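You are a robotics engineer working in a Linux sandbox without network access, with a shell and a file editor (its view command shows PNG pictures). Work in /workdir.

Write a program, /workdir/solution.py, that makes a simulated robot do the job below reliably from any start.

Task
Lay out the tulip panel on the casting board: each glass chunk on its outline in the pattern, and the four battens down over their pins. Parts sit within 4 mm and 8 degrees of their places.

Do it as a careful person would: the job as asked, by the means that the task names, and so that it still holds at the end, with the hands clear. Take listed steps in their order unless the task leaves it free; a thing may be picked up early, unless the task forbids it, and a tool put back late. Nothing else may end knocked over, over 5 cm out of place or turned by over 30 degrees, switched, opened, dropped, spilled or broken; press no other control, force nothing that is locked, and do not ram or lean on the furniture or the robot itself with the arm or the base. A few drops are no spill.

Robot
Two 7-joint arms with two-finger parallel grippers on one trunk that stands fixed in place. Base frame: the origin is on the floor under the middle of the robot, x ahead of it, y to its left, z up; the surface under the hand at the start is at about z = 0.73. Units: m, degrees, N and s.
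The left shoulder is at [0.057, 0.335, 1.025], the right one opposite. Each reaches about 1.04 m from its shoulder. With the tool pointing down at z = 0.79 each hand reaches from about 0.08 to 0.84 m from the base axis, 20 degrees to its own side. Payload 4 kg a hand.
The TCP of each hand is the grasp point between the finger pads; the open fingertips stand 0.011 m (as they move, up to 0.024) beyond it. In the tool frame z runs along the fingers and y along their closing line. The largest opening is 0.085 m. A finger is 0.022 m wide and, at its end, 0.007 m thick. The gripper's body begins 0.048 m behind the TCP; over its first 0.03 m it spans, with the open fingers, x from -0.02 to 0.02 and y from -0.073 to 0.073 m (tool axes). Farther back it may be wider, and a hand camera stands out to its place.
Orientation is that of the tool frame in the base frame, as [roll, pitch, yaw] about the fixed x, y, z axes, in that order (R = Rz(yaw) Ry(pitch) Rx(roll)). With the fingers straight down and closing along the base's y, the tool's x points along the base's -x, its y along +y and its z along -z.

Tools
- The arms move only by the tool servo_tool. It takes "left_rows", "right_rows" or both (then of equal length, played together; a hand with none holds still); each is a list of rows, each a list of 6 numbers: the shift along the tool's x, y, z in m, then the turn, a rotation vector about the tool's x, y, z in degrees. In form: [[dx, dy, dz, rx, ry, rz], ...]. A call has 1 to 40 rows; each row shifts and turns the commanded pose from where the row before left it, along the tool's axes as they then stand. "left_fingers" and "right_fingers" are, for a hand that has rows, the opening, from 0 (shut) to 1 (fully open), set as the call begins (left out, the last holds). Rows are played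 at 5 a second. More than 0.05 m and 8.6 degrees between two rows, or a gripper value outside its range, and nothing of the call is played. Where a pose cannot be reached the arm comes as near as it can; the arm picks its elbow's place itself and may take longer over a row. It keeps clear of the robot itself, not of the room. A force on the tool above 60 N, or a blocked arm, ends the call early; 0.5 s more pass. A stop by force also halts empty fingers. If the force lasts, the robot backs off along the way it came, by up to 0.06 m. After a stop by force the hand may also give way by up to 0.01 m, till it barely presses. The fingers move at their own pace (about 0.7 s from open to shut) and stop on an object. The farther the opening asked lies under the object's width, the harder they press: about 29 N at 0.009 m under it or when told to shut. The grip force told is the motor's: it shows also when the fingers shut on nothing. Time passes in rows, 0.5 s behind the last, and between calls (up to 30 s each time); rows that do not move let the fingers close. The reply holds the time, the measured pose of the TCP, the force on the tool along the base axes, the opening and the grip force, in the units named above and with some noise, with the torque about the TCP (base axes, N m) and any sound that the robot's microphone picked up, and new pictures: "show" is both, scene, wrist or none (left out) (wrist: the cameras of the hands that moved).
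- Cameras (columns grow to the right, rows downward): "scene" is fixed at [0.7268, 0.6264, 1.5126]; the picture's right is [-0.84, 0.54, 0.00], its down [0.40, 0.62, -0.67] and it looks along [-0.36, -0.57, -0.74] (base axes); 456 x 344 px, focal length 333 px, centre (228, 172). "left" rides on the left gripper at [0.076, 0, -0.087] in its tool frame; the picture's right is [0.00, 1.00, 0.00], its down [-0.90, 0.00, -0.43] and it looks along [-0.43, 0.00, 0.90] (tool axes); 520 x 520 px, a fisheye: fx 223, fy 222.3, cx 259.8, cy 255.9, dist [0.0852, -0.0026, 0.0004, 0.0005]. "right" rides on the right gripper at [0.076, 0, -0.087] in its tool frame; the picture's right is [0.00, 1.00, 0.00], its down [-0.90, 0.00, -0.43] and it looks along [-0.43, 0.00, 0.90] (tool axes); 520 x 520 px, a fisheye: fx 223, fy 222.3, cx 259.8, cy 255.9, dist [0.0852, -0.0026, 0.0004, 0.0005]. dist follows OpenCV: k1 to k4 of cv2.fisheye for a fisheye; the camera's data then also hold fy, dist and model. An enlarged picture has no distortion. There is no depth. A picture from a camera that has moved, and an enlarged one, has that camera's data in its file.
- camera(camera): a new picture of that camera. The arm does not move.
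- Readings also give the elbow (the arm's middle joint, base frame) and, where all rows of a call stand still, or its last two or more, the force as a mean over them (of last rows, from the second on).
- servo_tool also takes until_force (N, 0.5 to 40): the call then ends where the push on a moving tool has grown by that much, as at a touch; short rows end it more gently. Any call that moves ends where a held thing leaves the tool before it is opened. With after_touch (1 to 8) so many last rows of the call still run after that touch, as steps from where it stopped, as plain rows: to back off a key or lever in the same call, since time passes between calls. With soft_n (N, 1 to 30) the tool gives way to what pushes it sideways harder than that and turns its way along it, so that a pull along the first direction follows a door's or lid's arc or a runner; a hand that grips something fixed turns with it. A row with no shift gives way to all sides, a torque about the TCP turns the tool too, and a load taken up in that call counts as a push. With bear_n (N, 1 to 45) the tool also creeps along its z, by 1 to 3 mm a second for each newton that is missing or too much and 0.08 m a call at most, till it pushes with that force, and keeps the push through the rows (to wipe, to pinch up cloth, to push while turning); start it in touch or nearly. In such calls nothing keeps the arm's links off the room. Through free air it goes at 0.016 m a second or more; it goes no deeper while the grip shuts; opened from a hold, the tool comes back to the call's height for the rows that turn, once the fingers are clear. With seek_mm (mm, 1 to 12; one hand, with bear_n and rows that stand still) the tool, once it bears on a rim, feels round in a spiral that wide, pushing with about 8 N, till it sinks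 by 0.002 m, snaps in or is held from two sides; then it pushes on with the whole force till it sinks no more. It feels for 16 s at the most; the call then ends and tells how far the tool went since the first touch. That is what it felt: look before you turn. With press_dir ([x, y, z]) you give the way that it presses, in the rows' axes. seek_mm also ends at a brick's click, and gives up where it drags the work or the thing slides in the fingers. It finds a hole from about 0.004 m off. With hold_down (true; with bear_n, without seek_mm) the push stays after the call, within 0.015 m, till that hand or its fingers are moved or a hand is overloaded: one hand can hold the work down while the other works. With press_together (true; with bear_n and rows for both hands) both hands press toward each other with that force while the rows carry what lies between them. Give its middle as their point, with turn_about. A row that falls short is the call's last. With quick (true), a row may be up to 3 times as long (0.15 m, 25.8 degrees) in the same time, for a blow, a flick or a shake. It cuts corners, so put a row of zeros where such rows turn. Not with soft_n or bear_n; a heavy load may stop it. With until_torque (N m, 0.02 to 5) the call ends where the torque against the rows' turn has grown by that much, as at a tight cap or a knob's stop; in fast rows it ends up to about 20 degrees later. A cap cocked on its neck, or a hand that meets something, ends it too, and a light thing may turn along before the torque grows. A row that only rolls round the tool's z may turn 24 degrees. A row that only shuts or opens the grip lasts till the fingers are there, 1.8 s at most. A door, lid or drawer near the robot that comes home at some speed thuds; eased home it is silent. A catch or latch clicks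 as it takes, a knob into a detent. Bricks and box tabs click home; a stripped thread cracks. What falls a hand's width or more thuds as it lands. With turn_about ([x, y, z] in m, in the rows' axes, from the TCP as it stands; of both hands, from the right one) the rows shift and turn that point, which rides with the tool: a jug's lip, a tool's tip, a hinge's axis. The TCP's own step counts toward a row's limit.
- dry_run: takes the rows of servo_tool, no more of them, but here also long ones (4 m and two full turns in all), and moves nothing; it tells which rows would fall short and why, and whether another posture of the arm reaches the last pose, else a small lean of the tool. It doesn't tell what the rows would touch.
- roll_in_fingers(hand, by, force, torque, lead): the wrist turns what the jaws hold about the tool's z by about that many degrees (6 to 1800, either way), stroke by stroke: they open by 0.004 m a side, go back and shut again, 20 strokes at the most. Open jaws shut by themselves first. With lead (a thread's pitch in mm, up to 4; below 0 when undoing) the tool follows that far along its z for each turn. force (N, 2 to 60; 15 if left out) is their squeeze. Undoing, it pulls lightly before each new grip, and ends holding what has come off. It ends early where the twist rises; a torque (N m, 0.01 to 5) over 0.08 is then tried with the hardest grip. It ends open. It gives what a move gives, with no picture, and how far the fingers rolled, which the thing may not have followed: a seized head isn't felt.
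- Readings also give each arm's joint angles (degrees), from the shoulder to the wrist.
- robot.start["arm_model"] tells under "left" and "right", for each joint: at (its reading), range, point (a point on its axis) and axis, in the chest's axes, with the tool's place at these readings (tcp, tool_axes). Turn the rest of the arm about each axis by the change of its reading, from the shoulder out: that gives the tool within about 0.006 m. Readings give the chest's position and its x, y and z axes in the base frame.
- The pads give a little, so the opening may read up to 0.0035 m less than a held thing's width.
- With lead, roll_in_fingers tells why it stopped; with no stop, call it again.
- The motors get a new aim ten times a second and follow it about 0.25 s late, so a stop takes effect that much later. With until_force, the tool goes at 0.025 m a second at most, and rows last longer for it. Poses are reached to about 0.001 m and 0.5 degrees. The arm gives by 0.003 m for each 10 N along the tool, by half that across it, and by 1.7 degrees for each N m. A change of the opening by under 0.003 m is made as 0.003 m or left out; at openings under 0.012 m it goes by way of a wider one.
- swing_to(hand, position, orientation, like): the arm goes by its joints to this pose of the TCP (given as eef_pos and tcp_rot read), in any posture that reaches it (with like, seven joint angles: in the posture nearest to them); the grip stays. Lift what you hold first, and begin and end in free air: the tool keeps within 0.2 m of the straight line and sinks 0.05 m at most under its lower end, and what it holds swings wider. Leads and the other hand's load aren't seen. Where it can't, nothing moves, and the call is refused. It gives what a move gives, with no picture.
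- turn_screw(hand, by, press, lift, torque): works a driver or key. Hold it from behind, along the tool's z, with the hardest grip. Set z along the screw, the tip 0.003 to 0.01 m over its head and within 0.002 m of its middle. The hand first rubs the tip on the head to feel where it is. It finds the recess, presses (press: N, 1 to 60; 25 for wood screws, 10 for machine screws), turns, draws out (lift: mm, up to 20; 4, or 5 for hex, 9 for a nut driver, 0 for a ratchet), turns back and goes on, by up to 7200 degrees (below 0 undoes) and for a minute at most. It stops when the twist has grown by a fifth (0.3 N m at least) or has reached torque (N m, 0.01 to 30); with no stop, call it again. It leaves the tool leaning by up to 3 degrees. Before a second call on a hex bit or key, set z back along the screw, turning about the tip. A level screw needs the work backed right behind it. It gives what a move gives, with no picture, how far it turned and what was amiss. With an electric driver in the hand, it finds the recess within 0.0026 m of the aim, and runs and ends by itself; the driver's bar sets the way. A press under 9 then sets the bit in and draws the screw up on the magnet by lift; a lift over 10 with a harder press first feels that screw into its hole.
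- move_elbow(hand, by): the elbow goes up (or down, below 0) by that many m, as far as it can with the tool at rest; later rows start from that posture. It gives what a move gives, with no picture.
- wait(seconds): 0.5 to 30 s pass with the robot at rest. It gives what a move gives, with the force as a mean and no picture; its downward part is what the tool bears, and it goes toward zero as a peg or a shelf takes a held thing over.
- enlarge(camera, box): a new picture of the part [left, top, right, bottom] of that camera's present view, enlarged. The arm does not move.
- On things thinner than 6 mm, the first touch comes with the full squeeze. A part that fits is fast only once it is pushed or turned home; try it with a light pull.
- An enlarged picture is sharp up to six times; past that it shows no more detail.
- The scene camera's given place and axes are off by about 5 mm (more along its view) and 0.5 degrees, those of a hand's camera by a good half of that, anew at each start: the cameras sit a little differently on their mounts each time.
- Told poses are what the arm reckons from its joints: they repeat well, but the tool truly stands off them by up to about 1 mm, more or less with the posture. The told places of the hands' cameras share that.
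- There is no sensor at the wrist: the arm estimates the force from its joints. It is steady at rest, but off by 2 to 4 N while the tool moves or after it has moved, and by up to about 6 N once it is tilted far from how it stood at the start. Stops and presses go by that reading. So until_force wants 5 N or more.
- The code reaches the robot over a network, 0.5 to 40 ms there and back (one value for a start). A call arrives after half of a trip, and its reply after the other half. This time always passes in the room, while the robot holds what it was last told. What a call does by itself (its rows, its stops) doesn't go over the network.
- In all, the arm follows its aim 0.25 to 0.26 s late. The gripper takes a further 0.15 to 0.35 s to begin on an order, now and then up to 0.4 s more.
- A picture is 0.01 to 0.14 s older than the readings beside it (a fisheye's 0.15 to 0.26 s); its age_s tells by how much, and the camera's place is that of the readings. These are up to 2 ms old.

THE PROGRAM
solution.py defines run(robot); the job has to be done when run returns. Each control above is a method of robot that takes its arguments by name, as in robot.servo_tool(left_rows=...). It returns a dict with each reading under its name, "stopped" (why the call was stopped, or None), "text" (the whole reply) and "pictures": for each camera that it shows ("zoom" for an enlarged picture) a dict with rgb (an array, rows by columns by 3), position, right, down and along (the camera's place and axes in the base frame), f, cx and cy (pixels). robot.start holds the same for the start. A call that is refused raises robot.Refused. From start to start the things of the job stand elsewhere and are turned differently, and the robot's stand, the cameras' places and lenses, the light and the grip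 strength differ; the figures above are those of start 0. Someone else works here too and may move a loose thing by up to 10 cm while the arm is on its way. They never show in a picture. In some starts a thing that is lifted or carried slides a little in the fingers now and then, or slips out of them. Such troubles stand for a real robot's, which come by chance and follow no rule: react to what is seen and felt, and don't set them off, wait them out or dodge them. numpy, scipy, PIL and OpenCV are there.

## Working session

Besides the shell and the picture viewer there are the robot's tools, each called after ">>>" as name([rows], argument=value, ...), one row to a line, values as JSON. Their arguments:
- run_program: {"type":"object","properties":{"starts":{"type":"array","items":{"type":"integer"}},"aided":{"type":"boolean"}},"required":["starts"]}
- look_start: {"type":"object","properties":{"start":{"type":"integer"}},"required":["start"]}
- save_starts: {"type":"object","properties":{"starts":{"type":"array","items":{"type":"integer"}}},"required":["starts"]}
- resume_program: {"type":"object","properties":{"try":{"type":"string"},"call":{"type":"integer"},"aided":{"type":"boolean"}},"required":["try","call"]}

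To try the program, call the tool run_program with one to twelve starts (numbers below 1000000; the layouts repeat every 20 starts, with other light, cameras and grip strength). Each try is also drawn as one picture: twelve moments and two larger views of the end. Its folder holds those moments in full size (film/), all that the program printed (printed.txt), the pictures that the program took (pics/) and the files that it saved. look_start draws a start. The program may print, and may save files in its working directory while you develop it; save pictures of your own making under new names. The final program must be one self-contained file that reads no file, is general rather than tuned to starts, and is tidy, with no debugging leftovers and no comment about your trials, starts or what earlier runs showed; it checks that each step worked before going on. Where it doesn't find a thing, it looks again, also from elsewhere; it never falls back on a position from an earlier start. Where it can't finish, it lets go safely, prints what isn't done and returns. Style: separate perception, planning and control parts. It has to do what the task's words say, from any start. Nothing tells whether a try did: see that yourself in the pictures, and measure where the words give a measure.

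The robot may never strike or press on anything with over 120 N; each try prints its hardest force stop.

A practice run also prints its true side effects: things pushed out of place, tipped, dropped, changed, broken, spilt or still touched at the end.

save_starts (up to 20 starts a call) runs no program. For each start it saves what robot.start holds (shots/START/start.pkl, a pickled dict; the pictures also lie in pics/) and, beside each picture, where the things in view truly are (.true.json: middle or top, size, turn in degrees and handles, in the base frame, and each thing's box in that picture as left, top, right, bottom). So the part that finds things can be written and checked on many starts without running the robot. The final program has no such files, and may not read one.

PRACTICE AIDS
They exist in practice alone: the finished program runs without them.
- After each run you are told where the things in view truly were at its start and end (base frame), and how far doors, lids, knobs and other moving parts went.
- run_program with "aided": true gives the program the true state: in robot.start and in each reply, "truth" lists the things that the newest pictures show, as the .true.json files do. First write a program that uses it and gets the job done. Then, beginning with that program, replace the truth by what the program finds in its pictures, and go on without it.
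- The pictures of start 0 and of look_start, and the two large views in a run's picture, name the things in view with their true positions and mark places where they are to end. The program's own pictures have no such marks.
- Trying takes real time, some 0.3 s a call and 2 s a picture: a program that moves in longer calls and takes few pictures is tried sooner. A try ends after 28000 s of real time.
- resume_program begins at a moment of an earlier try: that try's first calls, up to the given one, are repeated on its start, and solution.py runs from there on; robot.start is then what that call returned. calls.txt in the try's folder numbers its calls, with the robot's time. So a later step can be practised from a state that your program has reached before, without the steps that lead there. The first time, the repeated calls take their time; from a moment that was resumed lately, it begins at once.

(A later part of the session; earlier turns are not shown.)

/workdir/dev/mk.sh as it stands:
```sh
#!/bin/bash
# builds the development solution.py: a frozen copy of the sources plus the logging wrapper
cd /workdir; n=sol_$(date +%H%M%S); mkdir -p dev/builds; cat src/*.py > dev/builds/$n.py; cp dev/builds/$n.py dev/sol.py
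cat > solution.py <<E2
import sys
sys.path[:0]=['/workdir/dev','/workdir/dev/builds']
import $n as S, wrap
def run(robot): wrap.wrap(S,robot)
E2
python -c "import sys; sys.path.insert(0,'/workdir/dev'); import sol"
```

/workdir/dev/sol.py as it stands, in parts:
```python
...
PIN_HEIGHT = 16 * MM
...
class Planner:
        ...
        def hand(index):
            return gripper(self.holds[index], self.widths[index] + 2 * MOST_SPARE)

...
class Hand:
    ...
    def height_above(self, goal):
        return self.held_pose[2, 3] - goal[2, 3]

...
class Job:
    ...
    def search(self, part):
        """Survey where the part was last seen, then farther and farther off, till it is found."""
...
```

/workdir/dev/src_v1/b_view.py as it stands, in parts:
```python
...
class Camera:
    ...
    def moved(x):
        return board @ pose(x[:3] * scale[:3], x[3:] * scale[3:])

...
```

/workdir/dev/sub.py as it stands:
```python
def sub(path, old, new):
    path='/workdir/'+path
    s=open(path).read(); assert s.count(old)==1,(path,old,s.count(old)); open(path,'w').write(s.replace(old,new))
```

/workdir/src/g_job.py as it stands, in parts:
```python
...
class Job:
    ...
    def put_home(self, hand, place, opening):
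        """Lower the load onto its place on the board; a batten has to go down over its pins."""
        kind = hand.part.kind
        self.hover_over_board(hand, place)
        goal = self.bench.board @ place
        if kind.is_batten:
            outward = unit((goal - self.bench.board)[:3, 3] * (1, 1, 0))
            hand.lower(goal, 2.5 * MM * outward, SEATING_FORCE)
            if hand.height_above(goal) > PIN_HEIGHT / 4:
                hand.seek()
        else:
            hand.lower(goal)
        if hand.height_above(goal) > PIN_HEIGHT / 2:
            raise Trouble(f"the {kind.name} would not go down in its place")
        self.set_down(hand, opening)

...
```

>>> resume_program(try="024_start76", call=281, aided=true)

```text
start 76: the program ran to its end; ended at 1133 s after 119 calls; force stops 0; side effects: none; picture: runs/025_start76/film.png
truly, at the start (base frame, m): casting board middle [0.474, -0.055, 0.747], turned -86.0 degrees; long batten middle [0.455, -0.266, 0.752], turned -179.0 degrees; long batten middle [0.456, -0.366, 0.752], turned -179.0 degrees; short batten middle [0.456, -0.316, 0.752], turned -179.0 degrees; short batten middle [0.447, -0.439, 0.752], turned -17.0 degrees; red glass chunk middle [0.371, 0.283, 0.751], turned 82.0 degrees; pink glass chunk middle [0.634, 0.318, 0.751], turned -91.0 degrees; orange glass chunk middle [0.371, 0.154, 0.751], turned -80.0 degrees; cream glass chunk middle [0.371, 0.219, 0.751], turned -97.0 degrees; green glass chunk middle [0.489, 0.341, 0.751], turned 71.0 degrees; teal glass chunk middle [0.572, 0.227, 0.751], turned -162.0 degrees; yellow glass chunk middle [0.454, 0.203, 0.751], turned 7.0 degrees; blue glass chunk middle [0.581, 0.154, 0.751], turned -99.0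 degrees; brown glass chunk middle [0.5, 0.167, 0.751], turned 93.0 degrees; purple glass chunk middle [0.392, 0.355, 0.751], turned -144.0 degrees; felt board middle [0.476, 0.251, 0.735], turned -90.0 degrees
truly, at the end (base frame, m): casting board middle [0.474, -0.055, 0.747], turned -86.0 degrees; long batten middle [0.57, -0.048, 0.76], turned -86.0 degrees; long batten middle [0.377, -0.06, 0.76], turned -87.0 degrees; short batten middle [0.466, 0.067, 0.76], turned 4.0 degrees; short batten middle [0.482, -0.176, 0.76], turned 3.0 degrees; red glass chunk middle [0.52, -0.052, 0.759], turned -87.0 degrees; pink glass chunk middle [0.517, -0.008, 0.759], turned -87.0 degrees; orange glass chunk middle [0.522, -0.096, 0.759], turned -86.0 degrees; cream glass chunk middle [0.434, -0.058, 0.759], turned -86.0 degrees; green glass chunk middle [0.447, 0.006, 0.759], turned -87.0 degrees; teal glass chunk middle [0.46, -0.113, 0.759], turned -86.0 degrees; yellow glass chunk middle [0.541, -0.139, 0.759], turned 4.0 degrees; blue glass chunk middle [0.514, 0.034, 0.759], turned -86.0 degrees; brown glass chunk middle [0.404, 0.006, 0.759], turned -87.0 degrees; purple glass chunk middle [0.416, -0.123, 0.759], turned -86.0 degrees; batten board middle [0.456, -0.341, 0.735], turned -89.0 degrees
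```

```bash
cd /workdir; cut -c1-190 runs/025_start76/log.txt | head -70
```

```text
    2 r   0 c0     inspect
    2 r   0 c0     look_over_board [ 1.6 -1.6  0.   3.1]
   16 r 750 c8     board r v1,2,3,4 [473.9 -54.3 748.3] y-86.54 err[-0.1  0.7]
   19 r 750 c8   LAY short batten 1
   30 r 764 c12    find short batten v5,6 0.65 at[ 449 -215  740] t90/90 err[-0.5  0.3  0. ] y0 
   42 r 774 c16    find short batten v5,6,7,8 0.69 at[ 450 -214  740] t90/90 err[-0.3  0.5  0. ] y0 
   48 r 774 c16    move None
   48 r 774 c16    ODD make_way short batten
   56 r 774 c16    ODD in the way []
   57 r 774 c16    ODD in the way []
   57 r 774 c16    ODD park short batten
   75 r 806 c20    find short batten v9,10 0.64 at[ 450 -215  740] t90/90 err[-0.3  0.3  0. ] y0 
   86 r 816 c24    find short batten v9,10,11,12 0.68 at[ 450 -215  740] t90/90 err[-0.3  0.3  0. ] y0 
   95 r 816 c24    move None
  111 r 816 c24    move None
  111 r 816 c24    ODD drag_clear short batten
  134 r 816 c24    ODD drag short batten
  171 r 866 c33    find short batten v13,14 0.66 at[ 451 -226  740] t90/90 err[-0.6 -0.3  0. ] y-0 moved [  1.6 -11.6   0. ]
  185 r 878 c37    find short batten v13,14,15,16 0.72 at[ 451 -226  740] t90/90 err[-0.7  0.3  0. ] y-0 
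  193 r 878 c37    move r lean0 spare3.3 tip[-71   4   0] > l lean0 spare1.3 tip[-20   0   4]
  201 r 891 c38    look_over_board
  214 r 904 c42    board l v17,18 [474.7 -54.4 748.3] y-86.41 err[0.7 0.6]
  229 r 920 c48    took w0.2 [ 0.  -0.2  1.1] [ 1.2 -1.4  3. ]
  231 r 920 c49    hand_over
  256 r 941 c54    took w-0.1 [ 0.8 -0.1 -0.4] [0.3 0.  0.8]
  272 r 953 c59    slide v21 [-0.  0.  0.] 0.98
  280 r 960 c60    lowered [-0.1  0.2 -0.2] [-0.1  0.2  0. ] F [-0.8 -1.6  9.4] False
  294 r 971 c66    board l v22,23 [474.4 -54.  748.3] y-86.37 err[0.4 1. ]
  296 r 971 c66    find short batten v22,23 1.04 at[467  68 760] t180/0 err[-0.   0.8  0. ] y-0 home 0.4 0.2 
  296 r 971 c66    revise brown chunk v22,23 0.38 at[403  10 759] t0/0 err[-0.3  0.2  0. ] y-0 home 0.6 0.8 
  296 r 971 c66  LAY long batten 1
  311 r 987 c71    find long batten v24,25 1.03 at[ 456 -366  752] t0/0 err[0.2 0.4 0. ] y-0 
  313 r 987 c71    move r lean0 spare7.0 tip[12  0 -4] > r lean0 spare1.2 tip[12  0 -4]
  313 r 987 c71    look_over_board
  327 r1001 c75    board r v26,27 [474.1 -54.3 748.3] y-86.48 err[0.1 0.7]
  336 r1013 c79    took w-0.1 [-0.1  0.4 -0.4] [ 0.  -1.2 -0.4]
  345 r1019 c83    slide v30 [-0.  0.  0.] 0.97
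  353 r1026 c84    lowered [ 0.3 -0.4  4.4] [-0.2 -0.   0.1] F [ 1.5 -2.1  1. ] True
  381 r1043 c85    sought [-1.8  1.3 -1.5] 0, -190.0] the right tool went since the first touch: [-0.0019, 0.0012, -0.0014] chest position: [0.0002, -0.0001, 1.0248] chest axes: [[1.0, 0.0, 
  394 r1054 c91    board r v31,32 [473.2 -54.8 748.3] y-86.42 err[-0.8  0.2]
  399 r1054 c91    find long batten v31,32 1.07 at[377 -60 760] t0/0 err[-0.2 -0.2  0. ] y0 home 0.8 0.2 moved [ 1.1  0.5 -2.8]
  400 r1054 c91  LAY long batten 1
  416 r1070 c95    find long batten v33,34 1.03 at[ 455 -266  752] t0/0 err[-0.3  0.3  0. ] y-0 
  416 r1070 c95    move r lean0 spare7.0 tip[20  0 -4] > r lean0 spare1.2 tip[20  0 -4]
  427 r1082 c99    took w-0.1 [0.  0.4 0.8] [-0.9 -1.8  2.1]
  437 r1087 c103   slide v37 [-0.  0.  0.] 0.98
  448 r1094 c104   lowered [ 0.3  0.2 -0.3] [-0.2  0.1  0.3] F [-2.4 -3.   5.7] False
  460 r1106 c110   board r v38,39 [473.7 -54.2 748.3] y-86.39 err[-0.3  0.8]
  462 r1106 c110   find long batten v38,39 1.08 at[570 -48 760] t0/0 err[-0.1 -0.   0. ] y-0 home 0.6 0.0 
  462 r1106 c110   inspect
  462 r1106 c110   look_over_board [ 1.6 -1.6  0.   3.1]
  480 r1124 c118   board r v40,41,42,43 [473.7 -54.4 748.3] y-86.42 err[-0.3  0.6]
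  488 r1133 c119 FINAL lon 0.9 0.1 lon 0.7 0.1 sho 0.6 0.2 sho 0.7 0.2 blu 1.4 0.2 pin 1.4 0.1 ora 0.7 0.6 red 0.4 0.6 yel 1.0 0.7 cre 1.7 0.2 gre 0.4 0.3 tea 1.0 0.7 bro 0.9 0.2 pur 0.9 0.6
  488 r1133 c119 END
```

```bash
cd /workdir; python - <<'E'
import glob,re
n=0
for r in sorted(glob.glob('runs/01[789]_*')+glob.glob('runs/02*')):
    L=open(r+'/log.txt').read().split('\n'); cur=''
    for i,l in enumerate(L):
        if 'LAY' in l: cur=l.split('LAY ')[1]
        m=re.search(r'lowered \[([^\]]*)\]',l)
        if m:
            z=float(m[1].split()[2]); n+='batten' in cur
            if z>1.8:
                nxt=[x for x in L[i+1:i+8] if 'find' in x or 'sought' in x or 'TROUBLE' in x][:2]
                print(r[5:],cur[:12],re.sub(' +',' ',l[l.index('lowered')+8:]),'>>',' ; '.join(re.sub(r' +',' ',re.sub(r'0, -?\d.*|v[\d,]+|err.*?y-?\d+|moved.*','',x[18:]))[:75] for x in nxt))
print(n)
E
```

```text
017_start28 brown chunk  [0.9 0.6 1.9] [ 0.1 -0.2 0.1] F [-0.5 0.3 2. ] True >>  find brown chunk 0.83 at[ 467 -158 759] t0/0 home 1.0 0.3  ;  find purple chunk 0.68 at[379 380 746] t23/23 
017_start28 long batten  [-0.2 0.3 1.9] [ 0.4 -0.4 -0. ] F [-3.1 -3. 12.9] False >>  find long batten 1.06 at[503 16 760] t0/0 home 1.1 0.3  ;  find long batten 0.95 at[ 521 -270 752] t0/0 
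017_start28 long batten  [ 0.6 -0.1 15.8] [ 0. -0.2 -0.1] F [-0.3 0.5 0.8] True >>  sought [ -2.7 -0.9 -16.2]  ;  find long batten 1.06 at[ 540 -174 760] t0/0 home 0.6 0.0 
018_start62 short batten [1.5 0.4 4.7] [-0. -0. 0.2] F [-0.7 -1.9 2. ] True >>  find short batten 0.41 at[ 445 -178 760] t0/40 home 62.5 3.0  ;  find short batten 0.25 at[ 446 -179 760] t0/40 MISSING 
018_start62 short batten [0.7 0.3 2.7] [-0. 0.2 -0. ] F [-1.4 -3.7 12.6] False >>  find short batten 1.04 at[480 59 760] t0/0 home 0.6 0.0  ;  find short batten 0.87 at[ 539 -455 750] t12/13 
018_start66 short batten [ 0.8 0.5 15.8] [ 0.2 -0.1 0. ] F [ 1.1 -1. 0.6] True >>  sought [ -2. -0.9 -16.2] 1, 1.0247] chest axes: [[1. ;  find short batten 1.02 at[492 105 760] t0/0 home 0.6 0.4 
018_start66 long batten  [ 0.9 -0.3 15.5] [-0.1 -0.2 0.1] F [ 0.1 -3.1 1.2] True >>  sought [ -1.2 -0.5 -15.8] 1, 1.0247] chest axes: [[1. ;  find long batten 1.06 at[392 -14 760] t0/0 home 0.7 0.4 
018_start71 teal chunk 1 [ 0. -0.5 3.9] [-0.3 0.1 0.4] F [-0.3 1.5 4.9] True >>  find teal chunk 0.77 at[368 39 759] t0/0 home 1.5 0.7  ;  find brown chunk 0.79 at[367 206 751] t0/0 
019_start74 short batten [ 0.8 0.3 15.8] [-0. 0. -0.] F [-1.1 -1. 1. ] True >>  sought [ -2.3 -0.6 -16.1] 01, 1.025] chest axes: [[1. ;  find short batten 0.95 at[438 11 760] t0/0 home 1.3 0.2 
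019_start76 orange chunk [ 0.5 -0.2 3.2] [-0.1 0.1 -0.3] F [ 0.2 -0.8 2.2] True >>  find orange chunk 0.79 at[518 -98 759] t0/0 home 1.1 0.1  ;  find red chunk 0.71 at[375 283 751] t0/0 
019_start76 green chunk  [0.7 0.1 5. ] [ 0. -0.2 0.2] F [-1.5 -2.2 0.2] True >>  find green chunk 0.77 at[451 1 759] t0/0 home 0.6 0.0  ;  find teal chunk 0.66 at[575 229 751] t0/0 
019_start76 teal chunk 1 [ 0.7 -0.5 3.1] [ 0.1 0. -0.1] F [-0.3 0.1 -0.1] True >>  find teal chunk 0.72 at[ 461 -111 759] t0/0 home 1.3 0.0  ;  find brown chunk 0.75 at[501 163 751] t0/0 
019_start76 short batten [ 1. 0.5 16. ] [-0.1 -0. -0.1] F [ 0.8 -1.8 0.3] True >>  sought [ -3.5 -0.1 -16.5] 1, 1.0248] chest axes: [[1. ;  find short batten 0.96 at[466 67 760] t0/0 home 0.7 0.0 
019_start76 long batten  [ 0.5 0.4 11.5] [ 0.2 -0.1 -0.5] F [0.1 0.7 1.2] True >>  sought [-1.1 0.7 -7.8] 1, 1.0248] chest axes: [[1. ;  find long batten 1.08 at[575 -32 760] t0/0 home 1.4 0.6 
019_start77 short batten [ 0.8 -0.4 2. ] [ 0.1 -0.1 0.2] F [ 0.8 -0.2 1.1] True >>  find short batten 0.99 at[ 425 -292 760] t0/0 home 0.5 0.4  ;  find short batten 1.00 at[ 483 -562 750] t7/9 
019_start78 long batten  [-0.1 -0.3 2.5] [-0.1 -0.3 0.2] F [-0.2 0.3 1. ] True >>  find long batten 1.06 at[ 484 -153 760] t0/0 home 0.4 0.2  ;  find long batten 1.03 at[ 480 -357 752] t0/0 
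019_start79 orange chunk [0. 0.1 2.2] [ 0.3 -0.2 0.4] F [-0.2 -0.2 2.1] True >>  find orange chunk 0.80 at[535 -8 759] t0/0 home 1.0 0.3  ;  find red chunk 0.78 at[366 275 751] t0/0 
019_start90 teal chunk 1 [-0.4 0.1 5.2] [-0.1 0.1 -0.1] F [-0.1 0.2 2.9] True >>  find teal chunk 0.56 at[ 507 -172 759] t0/0 home 3.5 0.5  ;  find teal chunk 0.56 at[ 508 -172 759] t0/0 home 4.1 0.4 
019_start90 purple chunk [0.4 0.9 4.4] [-0.2 0.6 0.2] F [ 0.5 -0.3 2.3] True >>  find purple chunk 0.73 at[ 531 -216 759] t0/0 home 1.1 0.6  ;  find short batten 1.00 at[ 445 -424 752] t0/0 
019_start90 short batten [-0.1 -1. 15.9] [ 0. -0. 0.3] F [ 1.1 -0.6 -0.2] True >>  sought [ -0.1 1.9 -16.2] 1, 1.0247] chest axes: [[1. ;  find short batten 0.97 at[ 329 -195 760] t0/0 home 1.4 0.1 
019_start90 long batten  [0.5 0. 2.2] [ 0.2 -0.7 -0.2] F [-0.6 -2.2 0.8] True >>  find long batten 1.09 at[427 -73 760] t0/0 home 0.4 0.0  ;  find long batten 1.03 at[ 448 -374 752] t0/0 
023_start76 short batten [-0.2 0.3 17.3] [-0.1 -0.3 0.2] F [-0.3 -3.4 1. ] True >>  sought [ -2. 0.2 -18.3] 01, 1.0248] chest axes: [[1. ;  find short batten 1.04 at[466 81 760] t0/0 home 0.4 0.3 
024_start84 orange chunk [ 0.3 -0.1 2.7] [ 0.1 -0.8 -0.4] F [ 1.6 -0.8 -0.2] True >>  find orange chunk 0.68 at[ 487 -168 759] t0/0 home 1.6 0.6  ;  find red chunk 0.77 at[382 227 751] t0/0 
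024_start84 yellow chunk [0.9 0.1 2.5] [ 0.1 0.1 -0.1] F [0.2 0.5 3.4] True >>  find yellow chunk 0.63 at[ 502 -214 759] t0/0 home 0.7 0.9  ;  find cream chunk 0.66 at[382 163 751] t0/0 
024_start84 long batten  [ 0.2 -1. 2.1] [0.6 0. 0. ] F [-0.7 0.2 2.5] True >>  find long batten 1.08 at[ 355 -110 760] t0/0 home 0.5 0.3  ;  find brown chunk 0.75 at[391 -46 759] t0/0 home 1.4 1.0 
024_start85 purple chunk [-0. 0.6 2.4] [0. 0.4 0.3] F [-1.6 0.3 -0.1] True >>  find purple chunk 0.53 at[297 399 743] t90/90 
024_start85 purple chunk [ 0.3 -0.3 5.9] [-0.1 0.1 -0.1] F [-1.5 0.6 -0.5] True >>  find purple chunk 0.53 at[318 391 743] t90/90  ;  find purple chunk 0.60 at[318 391 743] t90/90 
024_start85 short batten [-0.5 0.3 2.4] [-0.5 0.1 -0.1] F [-1.9 0.3 10.5] False >>  find short batten 1.00 at[545 -74 760] t0/0 home 1.2 0.0  ;  find brown chunk 0.23 at[485 -15 759] t0/0 MISSING 
024_start85 long batten  [-0.1 0.7 2.7] [ 0.1 -0.2 0. ] F [-0.7 4.5 0.3] True >>  find long batten 1.07 at[413 6 760] t0/0 home 0.8 0.1  ;  find long batten 1.04 at[ 433 -270 752] t0/0 
024_start85 long batten  [ 0.2 -0.5 7.7] [ 0.4 -0.5 -0.3] F [-0.9 1.2 0.1] True >>  find long batten 1.03 at[ 438 -187 769] t4/4 home 9.4 4.1  ;  find long batten 1.08 at[ 438 -187 770] t4/4 home 9.6 4.2 
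025_start76 long batten  [ 0.3 -0.4 4.4] [-0.2 -0. 0.1] F [ 1.5 -2.1 1. ] True >>  sought [-1.8 1.3 -1.5]  ;  find long batten 1.07 at[377 -60 760] t0/0 home 0.8 0.2 
115
```

```bash
cd /workdir/dev; python - <<'E'
from sub import sub
sub('src/g_job.py','if hand.height_above(goal) > PIN_HEIGHT / 4:','if hand.height_above(goal) > PIN_HEIGHT / 3:')
E
cd ..; dev/mk.sh; cat solution.py
```

```text
import sys
sys.path[:0]=['/workdir/dev','/workdir/dev/builds']
import sol_143930 as S, wrap
def run(robot): wrap.wrap(S,robot)
```

>>> run_program(starts=[76,85,41,47,49,52,54,58], aided=true)

```text
start 76: the program ran to its end; ended at 1002 s after 384 calls; force stops 0; side effects: none; picture: runs/026_start76/film.png
truly, at the start (base frame, m): casting board middle [0.474, -0.055, 0.747], turned -86.0 degrees; long batten middle [0.455, -0.266, 0.752], turned -179.0 degrees; long batten middle [0.456, -0.366, 0.752], turned -179.0 degrees; short batten middle [0.456, -0.316, 0.752], turned -179.0 degrees; short batten middle [0.447, -0.439, 0.752], turned -17.0 degrees; red glass chunk middle [0.371, 0.283, 0.751], turned 82.0 degrees; pink glass chunk middle [0.634, 0.318, 0.751], turned -91.0 degrees; orange glass chunk middle [0.371, 0.154, 0.751], turned -80.0 degrees; cream glass chunk middle [0.371, 0.219, 0.751], turned -97.0 degrees; green glass chunk middle [0.489, 0.341, 0.751], turned 71.0 degrees; teal glass chunk middle [0.572, 0.227, 0.751], turned -162.0 degrees; yellow glass chunk middle [0.454, 0.203, 0.751], turned 7.0 degrees; blue glass chunk middle [0.581, 0.154, 0.751], turned -99.0 degrees; brown glass chunk middle [0.5, 0.167, 0.751], turned 93.0 degrees; purple glass chunk middle [0.392, 0.355, 0.751], turned -144.0 degrees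; felt board middle [0.476, 0.251, 0.735], turned -90.0 degrees
truly, at the end (base frame, m): casting board middle [0.474, -0.055, 0.747], turned -86.0 degrees; long batten middle [0.377, -0.061, 0.76], turned -86.0 degrees; long batten middle [0.571, -0.049, 0.76], turned 93.0 degrees; short batten middle [0.467, 0.067, 0.76], turned -176.0 degrees; short batten middle [0.481, -0.176, 0.76], turned 4.0 degrees; red glass chunk middle [0.52, -0.052, 0.759], turned -87.0 degrees; pink glass chunk middle [0.518, -0.008, 0.759], turned -87.0 degrees; orange glass chunk middle [0.521, -0.095, 0.759], turned -86.0 degrees; cream glass chunk middle [0.433, -0.056, 0.759], turned -87.0 degrees; green glass chunk middle [0.447, 0.005, 0.759], turned -86.0 degrees; teal glass chunk middle [0.46, -0.114, 0.759], turned -87.0 degrees; yellow glass chunk middle [0.54, -0.139, 0.759], turned 4.0 degrees; blue glass chunk middle [0.516, 0.035, 0.759], turned -86.0 degrees; brown glass chunk middle [0.403, 0.007, 0.759], turned -86.0 degrees; purple glass chunk middle [0.415, -0.123, 0.759], turned -87.0 degrees; batten board middle [0.456, -0.341, 0.735], turned -89.0 degrees
Trouble: the left hand did not get hold of the brown chunk.
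Trouble: the purple chunk slipped out of the fingers.
Trouble: the short batten slipped out of the fingers.
The panel is laid out.

start 85: the program ran to its end; ended at 3447 s after 1165 calls; force stops 0; side effects: none; picture: runs/026_start85/film.png
truly, at the start (base frame, m): casting board middle [0.425, -0.089, 0.747], turned -172.0 degrees; long batten middle [0.433, -0.27, 0.752], turned -180.0 degrees; long batten middle [0.433, -0.37, 0.752], turned -180.0 degrees; short batten middle [0.433, -0.32, 0.752], turned -180.0 degrees; short batten middle [0.506, -0.458, 0.749], turned 16.0 degrees; red glass chunk middle [0.33, 0.264, 0.751], turned -61.0 degrees; pink glass chunk middle [0.548, 0.371, 0.751], turned -109.0 degrees; orange glass chunk middle [0.399, 0.089, 0.741], turned -92.0 degrees; cream glass chunk middle [0.36, 0.204, 0.751], turned -81.0 degrees; green glass chunk middle [0.388, 0.336, 0.751], turned 178.0 degrees; teal glass chunk middle [0.51, 0.229, 0.751], turned -28.0 degrees; yellow glass chunk middle [0.433, 0.245, 0.751], turned -78.0 degrees; blue glass chunk middle [0.538, 0.149, 0.751], turned -99.0 degrees; brown glass chunk middle [0.433, 0.149, 0.751], turned -174.0 degrees; purple glass chunk middle [0.303, 0.399, 0.744], turned 174.0 degrees; felt board middle [0.433, 0.245, 0.735], turned -90.0 degrees
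truly, at the end (base frame, m): casting board middle [0.425, -0.089, 0.747], turned -172.0 degrees; long batten middle [0.438, -0.186, 0.76], turned -172.0 degrees; long batten middle [0.412, 0.006, 0.76], turned -172.0 degrees; short batten middle [0.304, -0.106, 0.76], turned 98.0 degrees; short batten middle [0.546, -0.074, 0.76], turned 97.0 degrees; red glass chunk middle [0.431, -0.135, 0.759], turned -174.0 degrees; pink glass chunk middle [0.476, -0.129, 0.759], turned -173.0 degrees; orange glass chunk middle [0.387, -0.14, 0.759], turned -172.0 degrees; cream glass chunk middle [0.36, 0.204, 0.751], turned -81.0 degrees; green glass chunk middle [0.482, -0.059, 0.759], turned -173.0 degrees; teal glass chunk middle [0.365, -0.079, 0.759], turned -173.0 degrees; yellow glass chunk middle [0.346, -0.16, 0.759], turned -83.0 degrees; blue glass chunk middle [0.517, -0.124, 0.759], turned -172.0 degrees; brown glass chunk middle [0.481, -0.015, 0.759], turned -172.0 degrees; purple glass chunk middle [0.352, -0.035, 0.759], turned -172.0 degrees; batten board middle [0.433, -0.345, 0.735], turned -90.0 degrees
Trouble: the cream chunk could not be measured.
Trouble: the cream chunk could not be measured.
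Trouble: the cream chunk could not be measured.
Trouble: the cream chunk could not be measured.
Trouble: the cream chunk could not be measured.
Trouble: the cream chunk could not be measured.
Trouble: the cream chunk could not be measured.
Trouble: the cream chunk could not be measured.
Trouble: the green chunk slipped out of the fingers.
Not done: cream chunk.

start 41: the program ran to its end; ended at 879 s after 324 calls; force stops 0; side effects: none; picture: runs/026_start41/film.png
truly, at the start (base frame, m): casting board middle [0.491, -0.004, 0.747], turned -89.0 degrees; long batten middle [0.488, -0.212, 0.752], turned -178.0 degrees; long batten middle [0.492, -0.312, 0.752], turned -178.0 degrees; short batten middle [0.397, -0.266, 0.752], turned 11.0 degrees; short batten middle [0.487, -0.38, 0.752], turned -164.0 degrees; red glass chunk middle [0.378, 0.328, 0.751], turned 82.0 degrees; pink glass chunk middle [0.579, 0.382, 0.751], turned 120.0 degrees; orange glass chunk middle [0.378, 0.198, 0.751], turned -80.0 degrees; cream glass chunk middle [0.439, 0.25, 0.751], turned 91.0 degrees; green glass chunk middle [0.468, 0.393, 0.751], turned 71.0 degrees; teal glass chunk middle [0.569, 0.273, 0.751], turned -165.0 degrees; yellow glass chunk middle [0.483, 0.295, 0.751], turned -78.0 degrees; blue glass chunk middle [0.588, 0.199, 0.751], turned -99.0 degrees; brown glass chunk middle [0.483, 0.199, 0.751], turned -174.0 degrees; purple glass chunk middle [0.378, 0.392, 0.751], turned 5.0 degrees; felt board middle [0.483, 0.295, 0.735], turned -90.0 degrees
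truly, at the end (base frame, m): casting board middle [0.491, -0.004, 0.747], turned -89.0 degrees; long batten middle [0.394, -0.005, 0.76], turned -89.0 degrees; long batten middle [0.588, -0.002, 0.76], turned -89.0 degrees; short batten middle [0.489, 0.119, 0.76], turned 1.0 degrees; short batten middle [0.493, -0.126, 0.76], turned -179.0 degrees; red glass chunk middle [0.537, -0.003, 0.759], turned -89.0 degrees; pink glass chunk middle [0.536, 0.041, 0.759], turned -89.0 degrees; orange glass chunk middle [0.536, -0.047, 0.759], turned -89.0 degrees; cream glass chunk middle [0.451, -0.004, 0.759], turned -89.0 degrees; green glass chunk middle [0.466, 0.058, 0.759], turned -89.0 degrees; teal glass chunk middle [0.474, -0.062, 0.759], turned -89.0 degrees; yellow glass chunk middle [0.553, -0.091, 0.759], turned -89.0 degrees; blue glass chunk middle [0.537, 0.085, 0.759], turned -89.0 degrees; brown glass chunk middle [0.423, 0.06, 0.759], turned -89.0 degrees; purple glass chunk middle [0.429, -0.07, 0.759], turned -89.0 degrees; felt board middle [0.483, 0.295, 0.735], turned -90.0 degrees
The panel is laid out.

start 47: the program ran to its end; ended at 1383 s after 490 calls; force stops 0; side effects: none; picture: runs/026_start47/film.png
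truly, at the start (base frame, m): casting board middle [0.535, -0.163, 0.747], turned -91.0 degrees; long batten middle [0.583, -0.362, 0.752], turned 180.0 degrees; long batten middle [0.583, -0.462, 0.752], turned 180.0 degrees; short batten middle [0.583, -0.412, 0.752], turned 180.0 degrees; short batten middle [0.583, -0.512, 0.752], turned 180.0 degrees; red glass chunk middle [0.43, 0.123, 0.751], turned -123.0 degrees; pink glass chunk middle [0.643, 0.262, 0.751], turned 34.0 degrees; orange glass chunk middle [0.445, 0.031, 0.751], turned 15.0 degrees; cream glass chunk middle [0.537, 0.175, 0.751], turned 88.0 degrees; green glass chunk middle [0.547, 0.263, 0.751], turned -24.0 degrees; teal glass chunk middle [0.645, 0.164, 0.751], turned 60.0 degrees; yellow glass chunk middle [0.537, 0.117, 0.751], turned 83.0 degrees; blue glass chunk middle [0.627, 0.032, 0.751], turned -45.0 degrees; brown glass chunk middle [0.533, 0.049, 0.751], turned -174.0 degrees; purple glass chunk middle [0.364, 0.257, 0.748], turned -68.0 degrees; felt board middle [0.533, 0.145, 0.735], turned -90.0 degrees
truly, at the end (base frame, m): casting board middle [0.535, -0.163, 0.747], turned -91.0 degrees; long batten middle [0.438, -0.161, 0.76], turned -91.0 degrees; long batten middle [0.631, -0.164, 0.76], turned -91.0 degrees; short batten middle [0.534, -0.285, 0.76], turned 179.0 degrees; short batten middle [0.536, -0.041, 0.76], turned 180.0 degrees; red glass chunk middle [0.582, -0.163, 0.759], turned -91.0 degrees; pink glass chunk middle [0.581, -0.12, 0.759], turned -91.0 degrees; orange glass chunk middle [0.579, -0.207, 0.759], turned -91.0 degrees; cream glass chunk middle [0.494, -0.162, 0.759], turned -91.0 degrees; green glass chunk middle [0.512, -0.102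, 0.759], turned -91.0 degrees; teal glass chunk middle [0.517, -0.22, 0.759], turned -91.0 degrees; yellow glass chunk middle [0.593, -0.253, 0.759], turned 89.0 degrees; blue glass chunk middle [0.582, -0.077, 0.759], turned -91.0 degrees; brown glass chunk middle [0.47, -0.098, 0.759], turned -91.0 degrees; purple glass chunk middle [0.47, -0.226, 0.759], turned -91.0 degrees; batten board middle [0.583, -0.437, 0.735], turned -90.0 degrees
Trouble: the yellow chunk would not go down in its place.
The panel is laid out.

start 49: the program ran to its end; ended at 955 s after 363 calls; force stops 0; side effects: none; picture: runs/026_start49/film.png
truly, at the start (base frame, m): casting board middle [0.449, -0.067, 0.747], turned -92.0 degrees; long batten middle [0.39, -0.26, 0.752], turned 4.0 degrees; long batten middle [0.488, -0.366, 0.752], turned -4.0 degrees; short batten middle [0.409, -0.319, 0.752], turned 180.0 degrees; short batten middle [0.408, -0.419, 0.752], turned 180.0 degrees; red glass chunk middle [0.31, 0.277, 0.751], turned 121.0 degrees; pink glass chunk middle [0.604, 0.377, 0.748], turned -92.0 degrees; orange glass chunk middle [0.335, 0.15, 0.751], turned -78.0 degrees; cream glass chunk middle [0.437, 0.279, 0.751], turned 94.0 degrees; green glass chunk middle [0.492, 0.354, 0.751], turned 35.0 degrees; teal glass chunk middle [0.541, 0.255, 0.751], turned -33.0 degrees; yellow glass chunk middle [0.457, 0.224, 0.751], turned 79.0 degrees; blue glass chunk middle [0.51, 0.156, 0.751], turned 177.0 degrees; brown glass chunk middle [0.412, 0.176, 0.751], turned -92.0 degrees; purple glass chunk middle [0.314, 0.357, 0.751], turned -19.0 degrees; felt board middle [0.436, 0.25, 0.735], turned -88.0 degrees
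truly, at the end (base frame, m): casting board middle [0.449, -0.067, 0.747], turned -92.0 degrees; long batten middle [0.352, -0.063, 0.76], turned 88.0 degrees; long batten middle [0.546, -0.07, 0.76], turned -92.0 degrees; short batten middle [0.453, 0.054, 0.76], turned 178.0 degrees; short batten middle [0.445, -0.189, 0.76], turned 178.0 degrees; red glass chunk middle [0.496, -0.069, 0.759], turned -91.0 degrees; pink glass chunk middle [0.496, -0.025, 0.759], turned -92.0 degrees; orange glass chunk middle [0.492, -0.112, 0.759], turned -92.0 degrees; cream glass chunk middle [0.409, -0.066, 0.759], turned -92.0 degrees; green glass chunk middle [0.428, -0.005, 0.759], turned -92.0 degrees; teal glass chunk middle [0.43, -0.125, 0.759], turned -92.0 degrees; yellow glass chunk middle [0.506, -0.157, 0.759], turned 89.0 degrees; blue glass chunk middle [0.499, 0.019, 0.759], turned -91.0 degrees; brown glass chunk middle [0.385, 0.0, 0.759], turned -92.0 degrees; purple glass chunk middle [0.384, -0.13, 0.759], turned -92.0 degrees; batten board middle [0.409, -0.344, 0.735], turned -90.0 degrees
Trouble: the cream chunk slipped out of the fingers.
Trouble: the left hand did not get hold of the cream chunk.
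The panel is laid out.

start 52: the program ran to its end; ended at 1144 s after 419 calls; force stops 0; side effects: none; picture: runs/026_start52/film.png
truly, at the start (base frame, m): casting board middle [0.434, -0.071, 0.747], turned -164.0 degrees; long batten middle [0.429, -0.269, 0.752], turned -179.0 degrees; long batten middle [0.431, -0.369, 0.752], turned -179.0 degrees; short batten middle [0.43, -0.319, 0.752], turned -179.0 degrees; short batten middle [0.505, -0.473, 0.74], turned -171.0 degrees; red glass chunk middle [0.315, 0.283, 0.751], turned 80.0 degrees; pink glass chunk middle [0.514, 0.354, 0.751], turned 119.0 degrees; orange glass chunk middle [0.325, 0.148, 0.751], turned 13.0 degrees; cream glass chunk middle [0.313, 0.219, 0.751], turned -99.0 degrees; green glass chunk middle [0.428, 0.362, 0.751], turned 179.0 degrees; teal glass chunk middle [0.5, 0.234, 0.751], turned 36.0 degrees; yellow glass chunk middle [0.419, 0.247, 0.751], turned -80.0 degrees; blue glass chunk middle [0.52, 0.147, 0.751], turned -101.0 degrees; brown glass chunk middle [0.415, 0.151, 0.751], turned -176.0 degrees; purple glass chunk middle [0.316, 0.387, 0.751], turned -55.0 degrees; felt board middle [0.419, 0.247, 0.735], turned -92.0 degrees
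truly, at the end (base frame, m): casting board middle [0.434, -0.071, 0.747], turned -164.0 degrees; long batten middle [0.462, -0.164, 0.76], turned -164.0 degrees; long batten middle [0.406, 0.021, 0.76], turned -164.0 degrees; short batten middle [0.318, -0.106, 0.76], turned 106.0 degrees; short batten middle [0.551, -0.037, 0.76], turned -73.0 degrees; red glass chunk middle [0.447, -0.114, 0.759], turned -163.0 degrees; pink glass chunk middle [0.489, -0.104, 0.759], turned -164.0 degrees; orange glass chunk middle [0.406, -0.127, 0.759], turned -164.0 degrees; cream glass chunk middle [0.423, -0.033, 0.759], turned -164.0 degrees; green glass chunk middle [0.487, -0.031, 0.759], turned -164.0 degrees; teal glass chunk middle [0.374, -0.07, 0.759], turned -163.0 degrees; yellow glass chunk middle [0.367, -0.153, 0.759], turned -73.0 degrees; blue glass chunk middle [0.531, -0.091, 0.759], turned -163.0 degrees; brown glass chunk middle [0.479, 0.011, 0.759], turned -163.0 degrees; purple glass chunk middle [0.355, -0.029, 0.759], turned -163.0 degrees; batten board middle [0.431, -0.344, 0.735], turned -89.0 degrees
Trouble: the blue chunk slipped out of the fingers.
Trouble: the right hand did not get hold of the red chunk.
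Trouble: the short batten slipped out of the fingers.
The panel is laid out.

start 54: the program ran to its end; ended at 937 s after 350 calls; force stops 0; side effects: none; picture: runs/026_start54/film.png
truly, at the start (base frame, m): casting board middle [0.438, -0.11, 0.747], turned -90.0 degrees; long batten middle [0.531, -0.319, 0.752], turned -179.0 degrees; long batten middle [0.437, -0.424, 0.752], turned 172.0 degrees; short batten middle [0.444, -0.374, 0.752], turned 172.0 degrees; short batten middle [0.431, -0.473, 0.752], turned 172.0 degrees; red glass chunk middle [0.331, 0.228, 0.751], turned 80.0 degrees; pink glass chunk middle [0.526, 0.328, 0.749], turned -27.0 degrees; orange glass chunk middle [0.326, 0.099, 0.751], turned -82.0 degrees; cream glass chunk middle [0.328, 0.163, 0.751], turned -99.0 degrees; green glass chunk middle [0.439, 0.288, 0.751], turned -160.0 degrees; teal glass chunk middle [0.525, 0.173, 0.751], turned -88.0 degrees; yellow glass chunk middle [0.449, 0.144, 0.751], turned -111.0 degrees; blue glass chunk middle [0.517, 0.089, 0.751], turned 151.0 degrees; brown glass chunk middle [0.43, 0.094, 0.751], turned -176.0 degrees; purple glass chunk middle [0.334, 0.292, 0.751], turned 3.0 degrees; felt board middle [0.435, 0.191, 0.735], turned -92.0 degrees
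truly, at the end (base frame, m): casting board middle [0.438, -0.11, 0.747], turned -90.0 degrees; long batten middle [0.535, -0.109, 0.76], turned -90.0 degrees; long batten middle [0.341, -0.109, 0.76], turned 90.0 degrees; short batten middle [0.438, -0.231, 0.76], turned 180.0 degrees; short batten middle [0.439, 0.012, 0.76], turned 180.0 degrees; red glass chunk middle [0.485, -0.111, 0.759], turned -90.0 degrees; pink glass chunk middle [0.484, -0.066, 0.759], turned -90.0 degrees; orange glass chunk middle [0.483, -0.153, 0.759], turned -90.0 degrees; cream glass chunk middle [0.398, -0.109, 0.759], turned -90.0 degrees; green glass chunk middle [0.415, -0.05, 0.759], turned -90.0 degrees; teal glass chunk middle [0.42, -0.168, 0.759], turned -90.0 degrees; yellow glass chunk middle [0.499, -0.196, 0.759], turned -135.0 degrees; blue glass chunk middle [0.484, -0.024, 0.759], turned -89.0 degrees; brown glass chunk middle [0.372, -0.043, 0.759], turned -90.0 degrees; purple glass chunk middle [0.377, -0.174, 0.759], turned -90.0 degrees; batten board middle [0.441, -0.399, 0.735], turned -98.0 degrees
The panel is laid out.

start 58: the program ran to its end; ended at 1020 s after 373 calls; force stops 0; side effects: none; picture: runs/026_start58/film.png
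truly, at the start (base frame, m): casting board middle [0.456, -0.06, 0.747], turned -163.0 degrees; long batten middle [0.482, -0.257, 0.752], turned 179.0 degrees; long batten middle [0.481, -0.357, 0.752], turned 179.0 degrees; short batten middle [0.481, -0.307, 0.752], turned 179.0 degrees; short batten middle [0.437, -0.425, 0.752], turned 23.0 degrees; red glass chunk middle [0.369, 0.278, 0.751], turned 83.0 degrees; pink glass chunk middle [0.622, 0.345, 0.751], turned 21.0 degrees; orange glass chunk middle [0.372, 0.149, 0.751], turned -79.0 degrees; cream glass chunk middle [0.371, 0.214, 0.751], turned -96.0 degrees; green glass chunk middle [0.469, 0.37, 0.751], turned 89.0 degrees; teal glass chunk middle [0.58, 0.249, 0.751], turned -34.0 degrees; yellow glass chunk middle [0.467, 0.218, 0.751], turned 27.0 degrees; blue glass chunk middle [0.582, 0.153, 0.751], turned -98.0 degrees; brown glass chunk middle [0.477, 0.151, 0.751], turned -173.0 degrees; purple glass chunk middle [0.316, 0.394, 0.746], turned -135.0 degrees; felt board middle [0.475, 0.247, 0.735], turned -89.0 degrees
truly, at the end (base frame, m): casting board middle [0.456, -0.06, 0.747], turned -163.0 degrees; long batten middle [0.429, 0.034, 0.76], turned -163.0 degrees; long batten middle [0.484, -0.152, 0.76], turned -163.0 degrees; short batten middle [0.339, -0.095, 0.76], turned 106.0 degrees; short batten middle [0.572, -0.024, 0.76], turned 106.0 degrees; red glass chunk middle [0.469, -0.103, 0.759], turned -163.0 degrees; pink glass chunk middle [0.511, -0.09, 0.759], turned -164.0 degrees; orange glass chunk middle [0.427, -0.117, 0.759], turned -163.0 degrees; cream glass chunk middle [0.444, -0.02, 0.759], turned -163.0 degrees; green glass chunk middle [0.508, -0.018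, 0.759], turned -163.0 degrees; teal glass chunk middle [0.394, -0.06, 0.759], turned -164.0 degrees; yellow glass chunk middle [0.389, -0.143, 0.759], turned 17.0 degrees; blue glass chunk middle [0.555, -0.078, 0.759], turned -165.0 degrees; brown glass chunk middle [0.499, 0.023, 0.759], turned -163.0 degrees; purple glass chunk middle [0.376, -0.018, 0.759], turned -163.0 degrees; batten board middle [0.481, -0.332, 0.735], turned -91.0 degrees
The panel is laid out.
```

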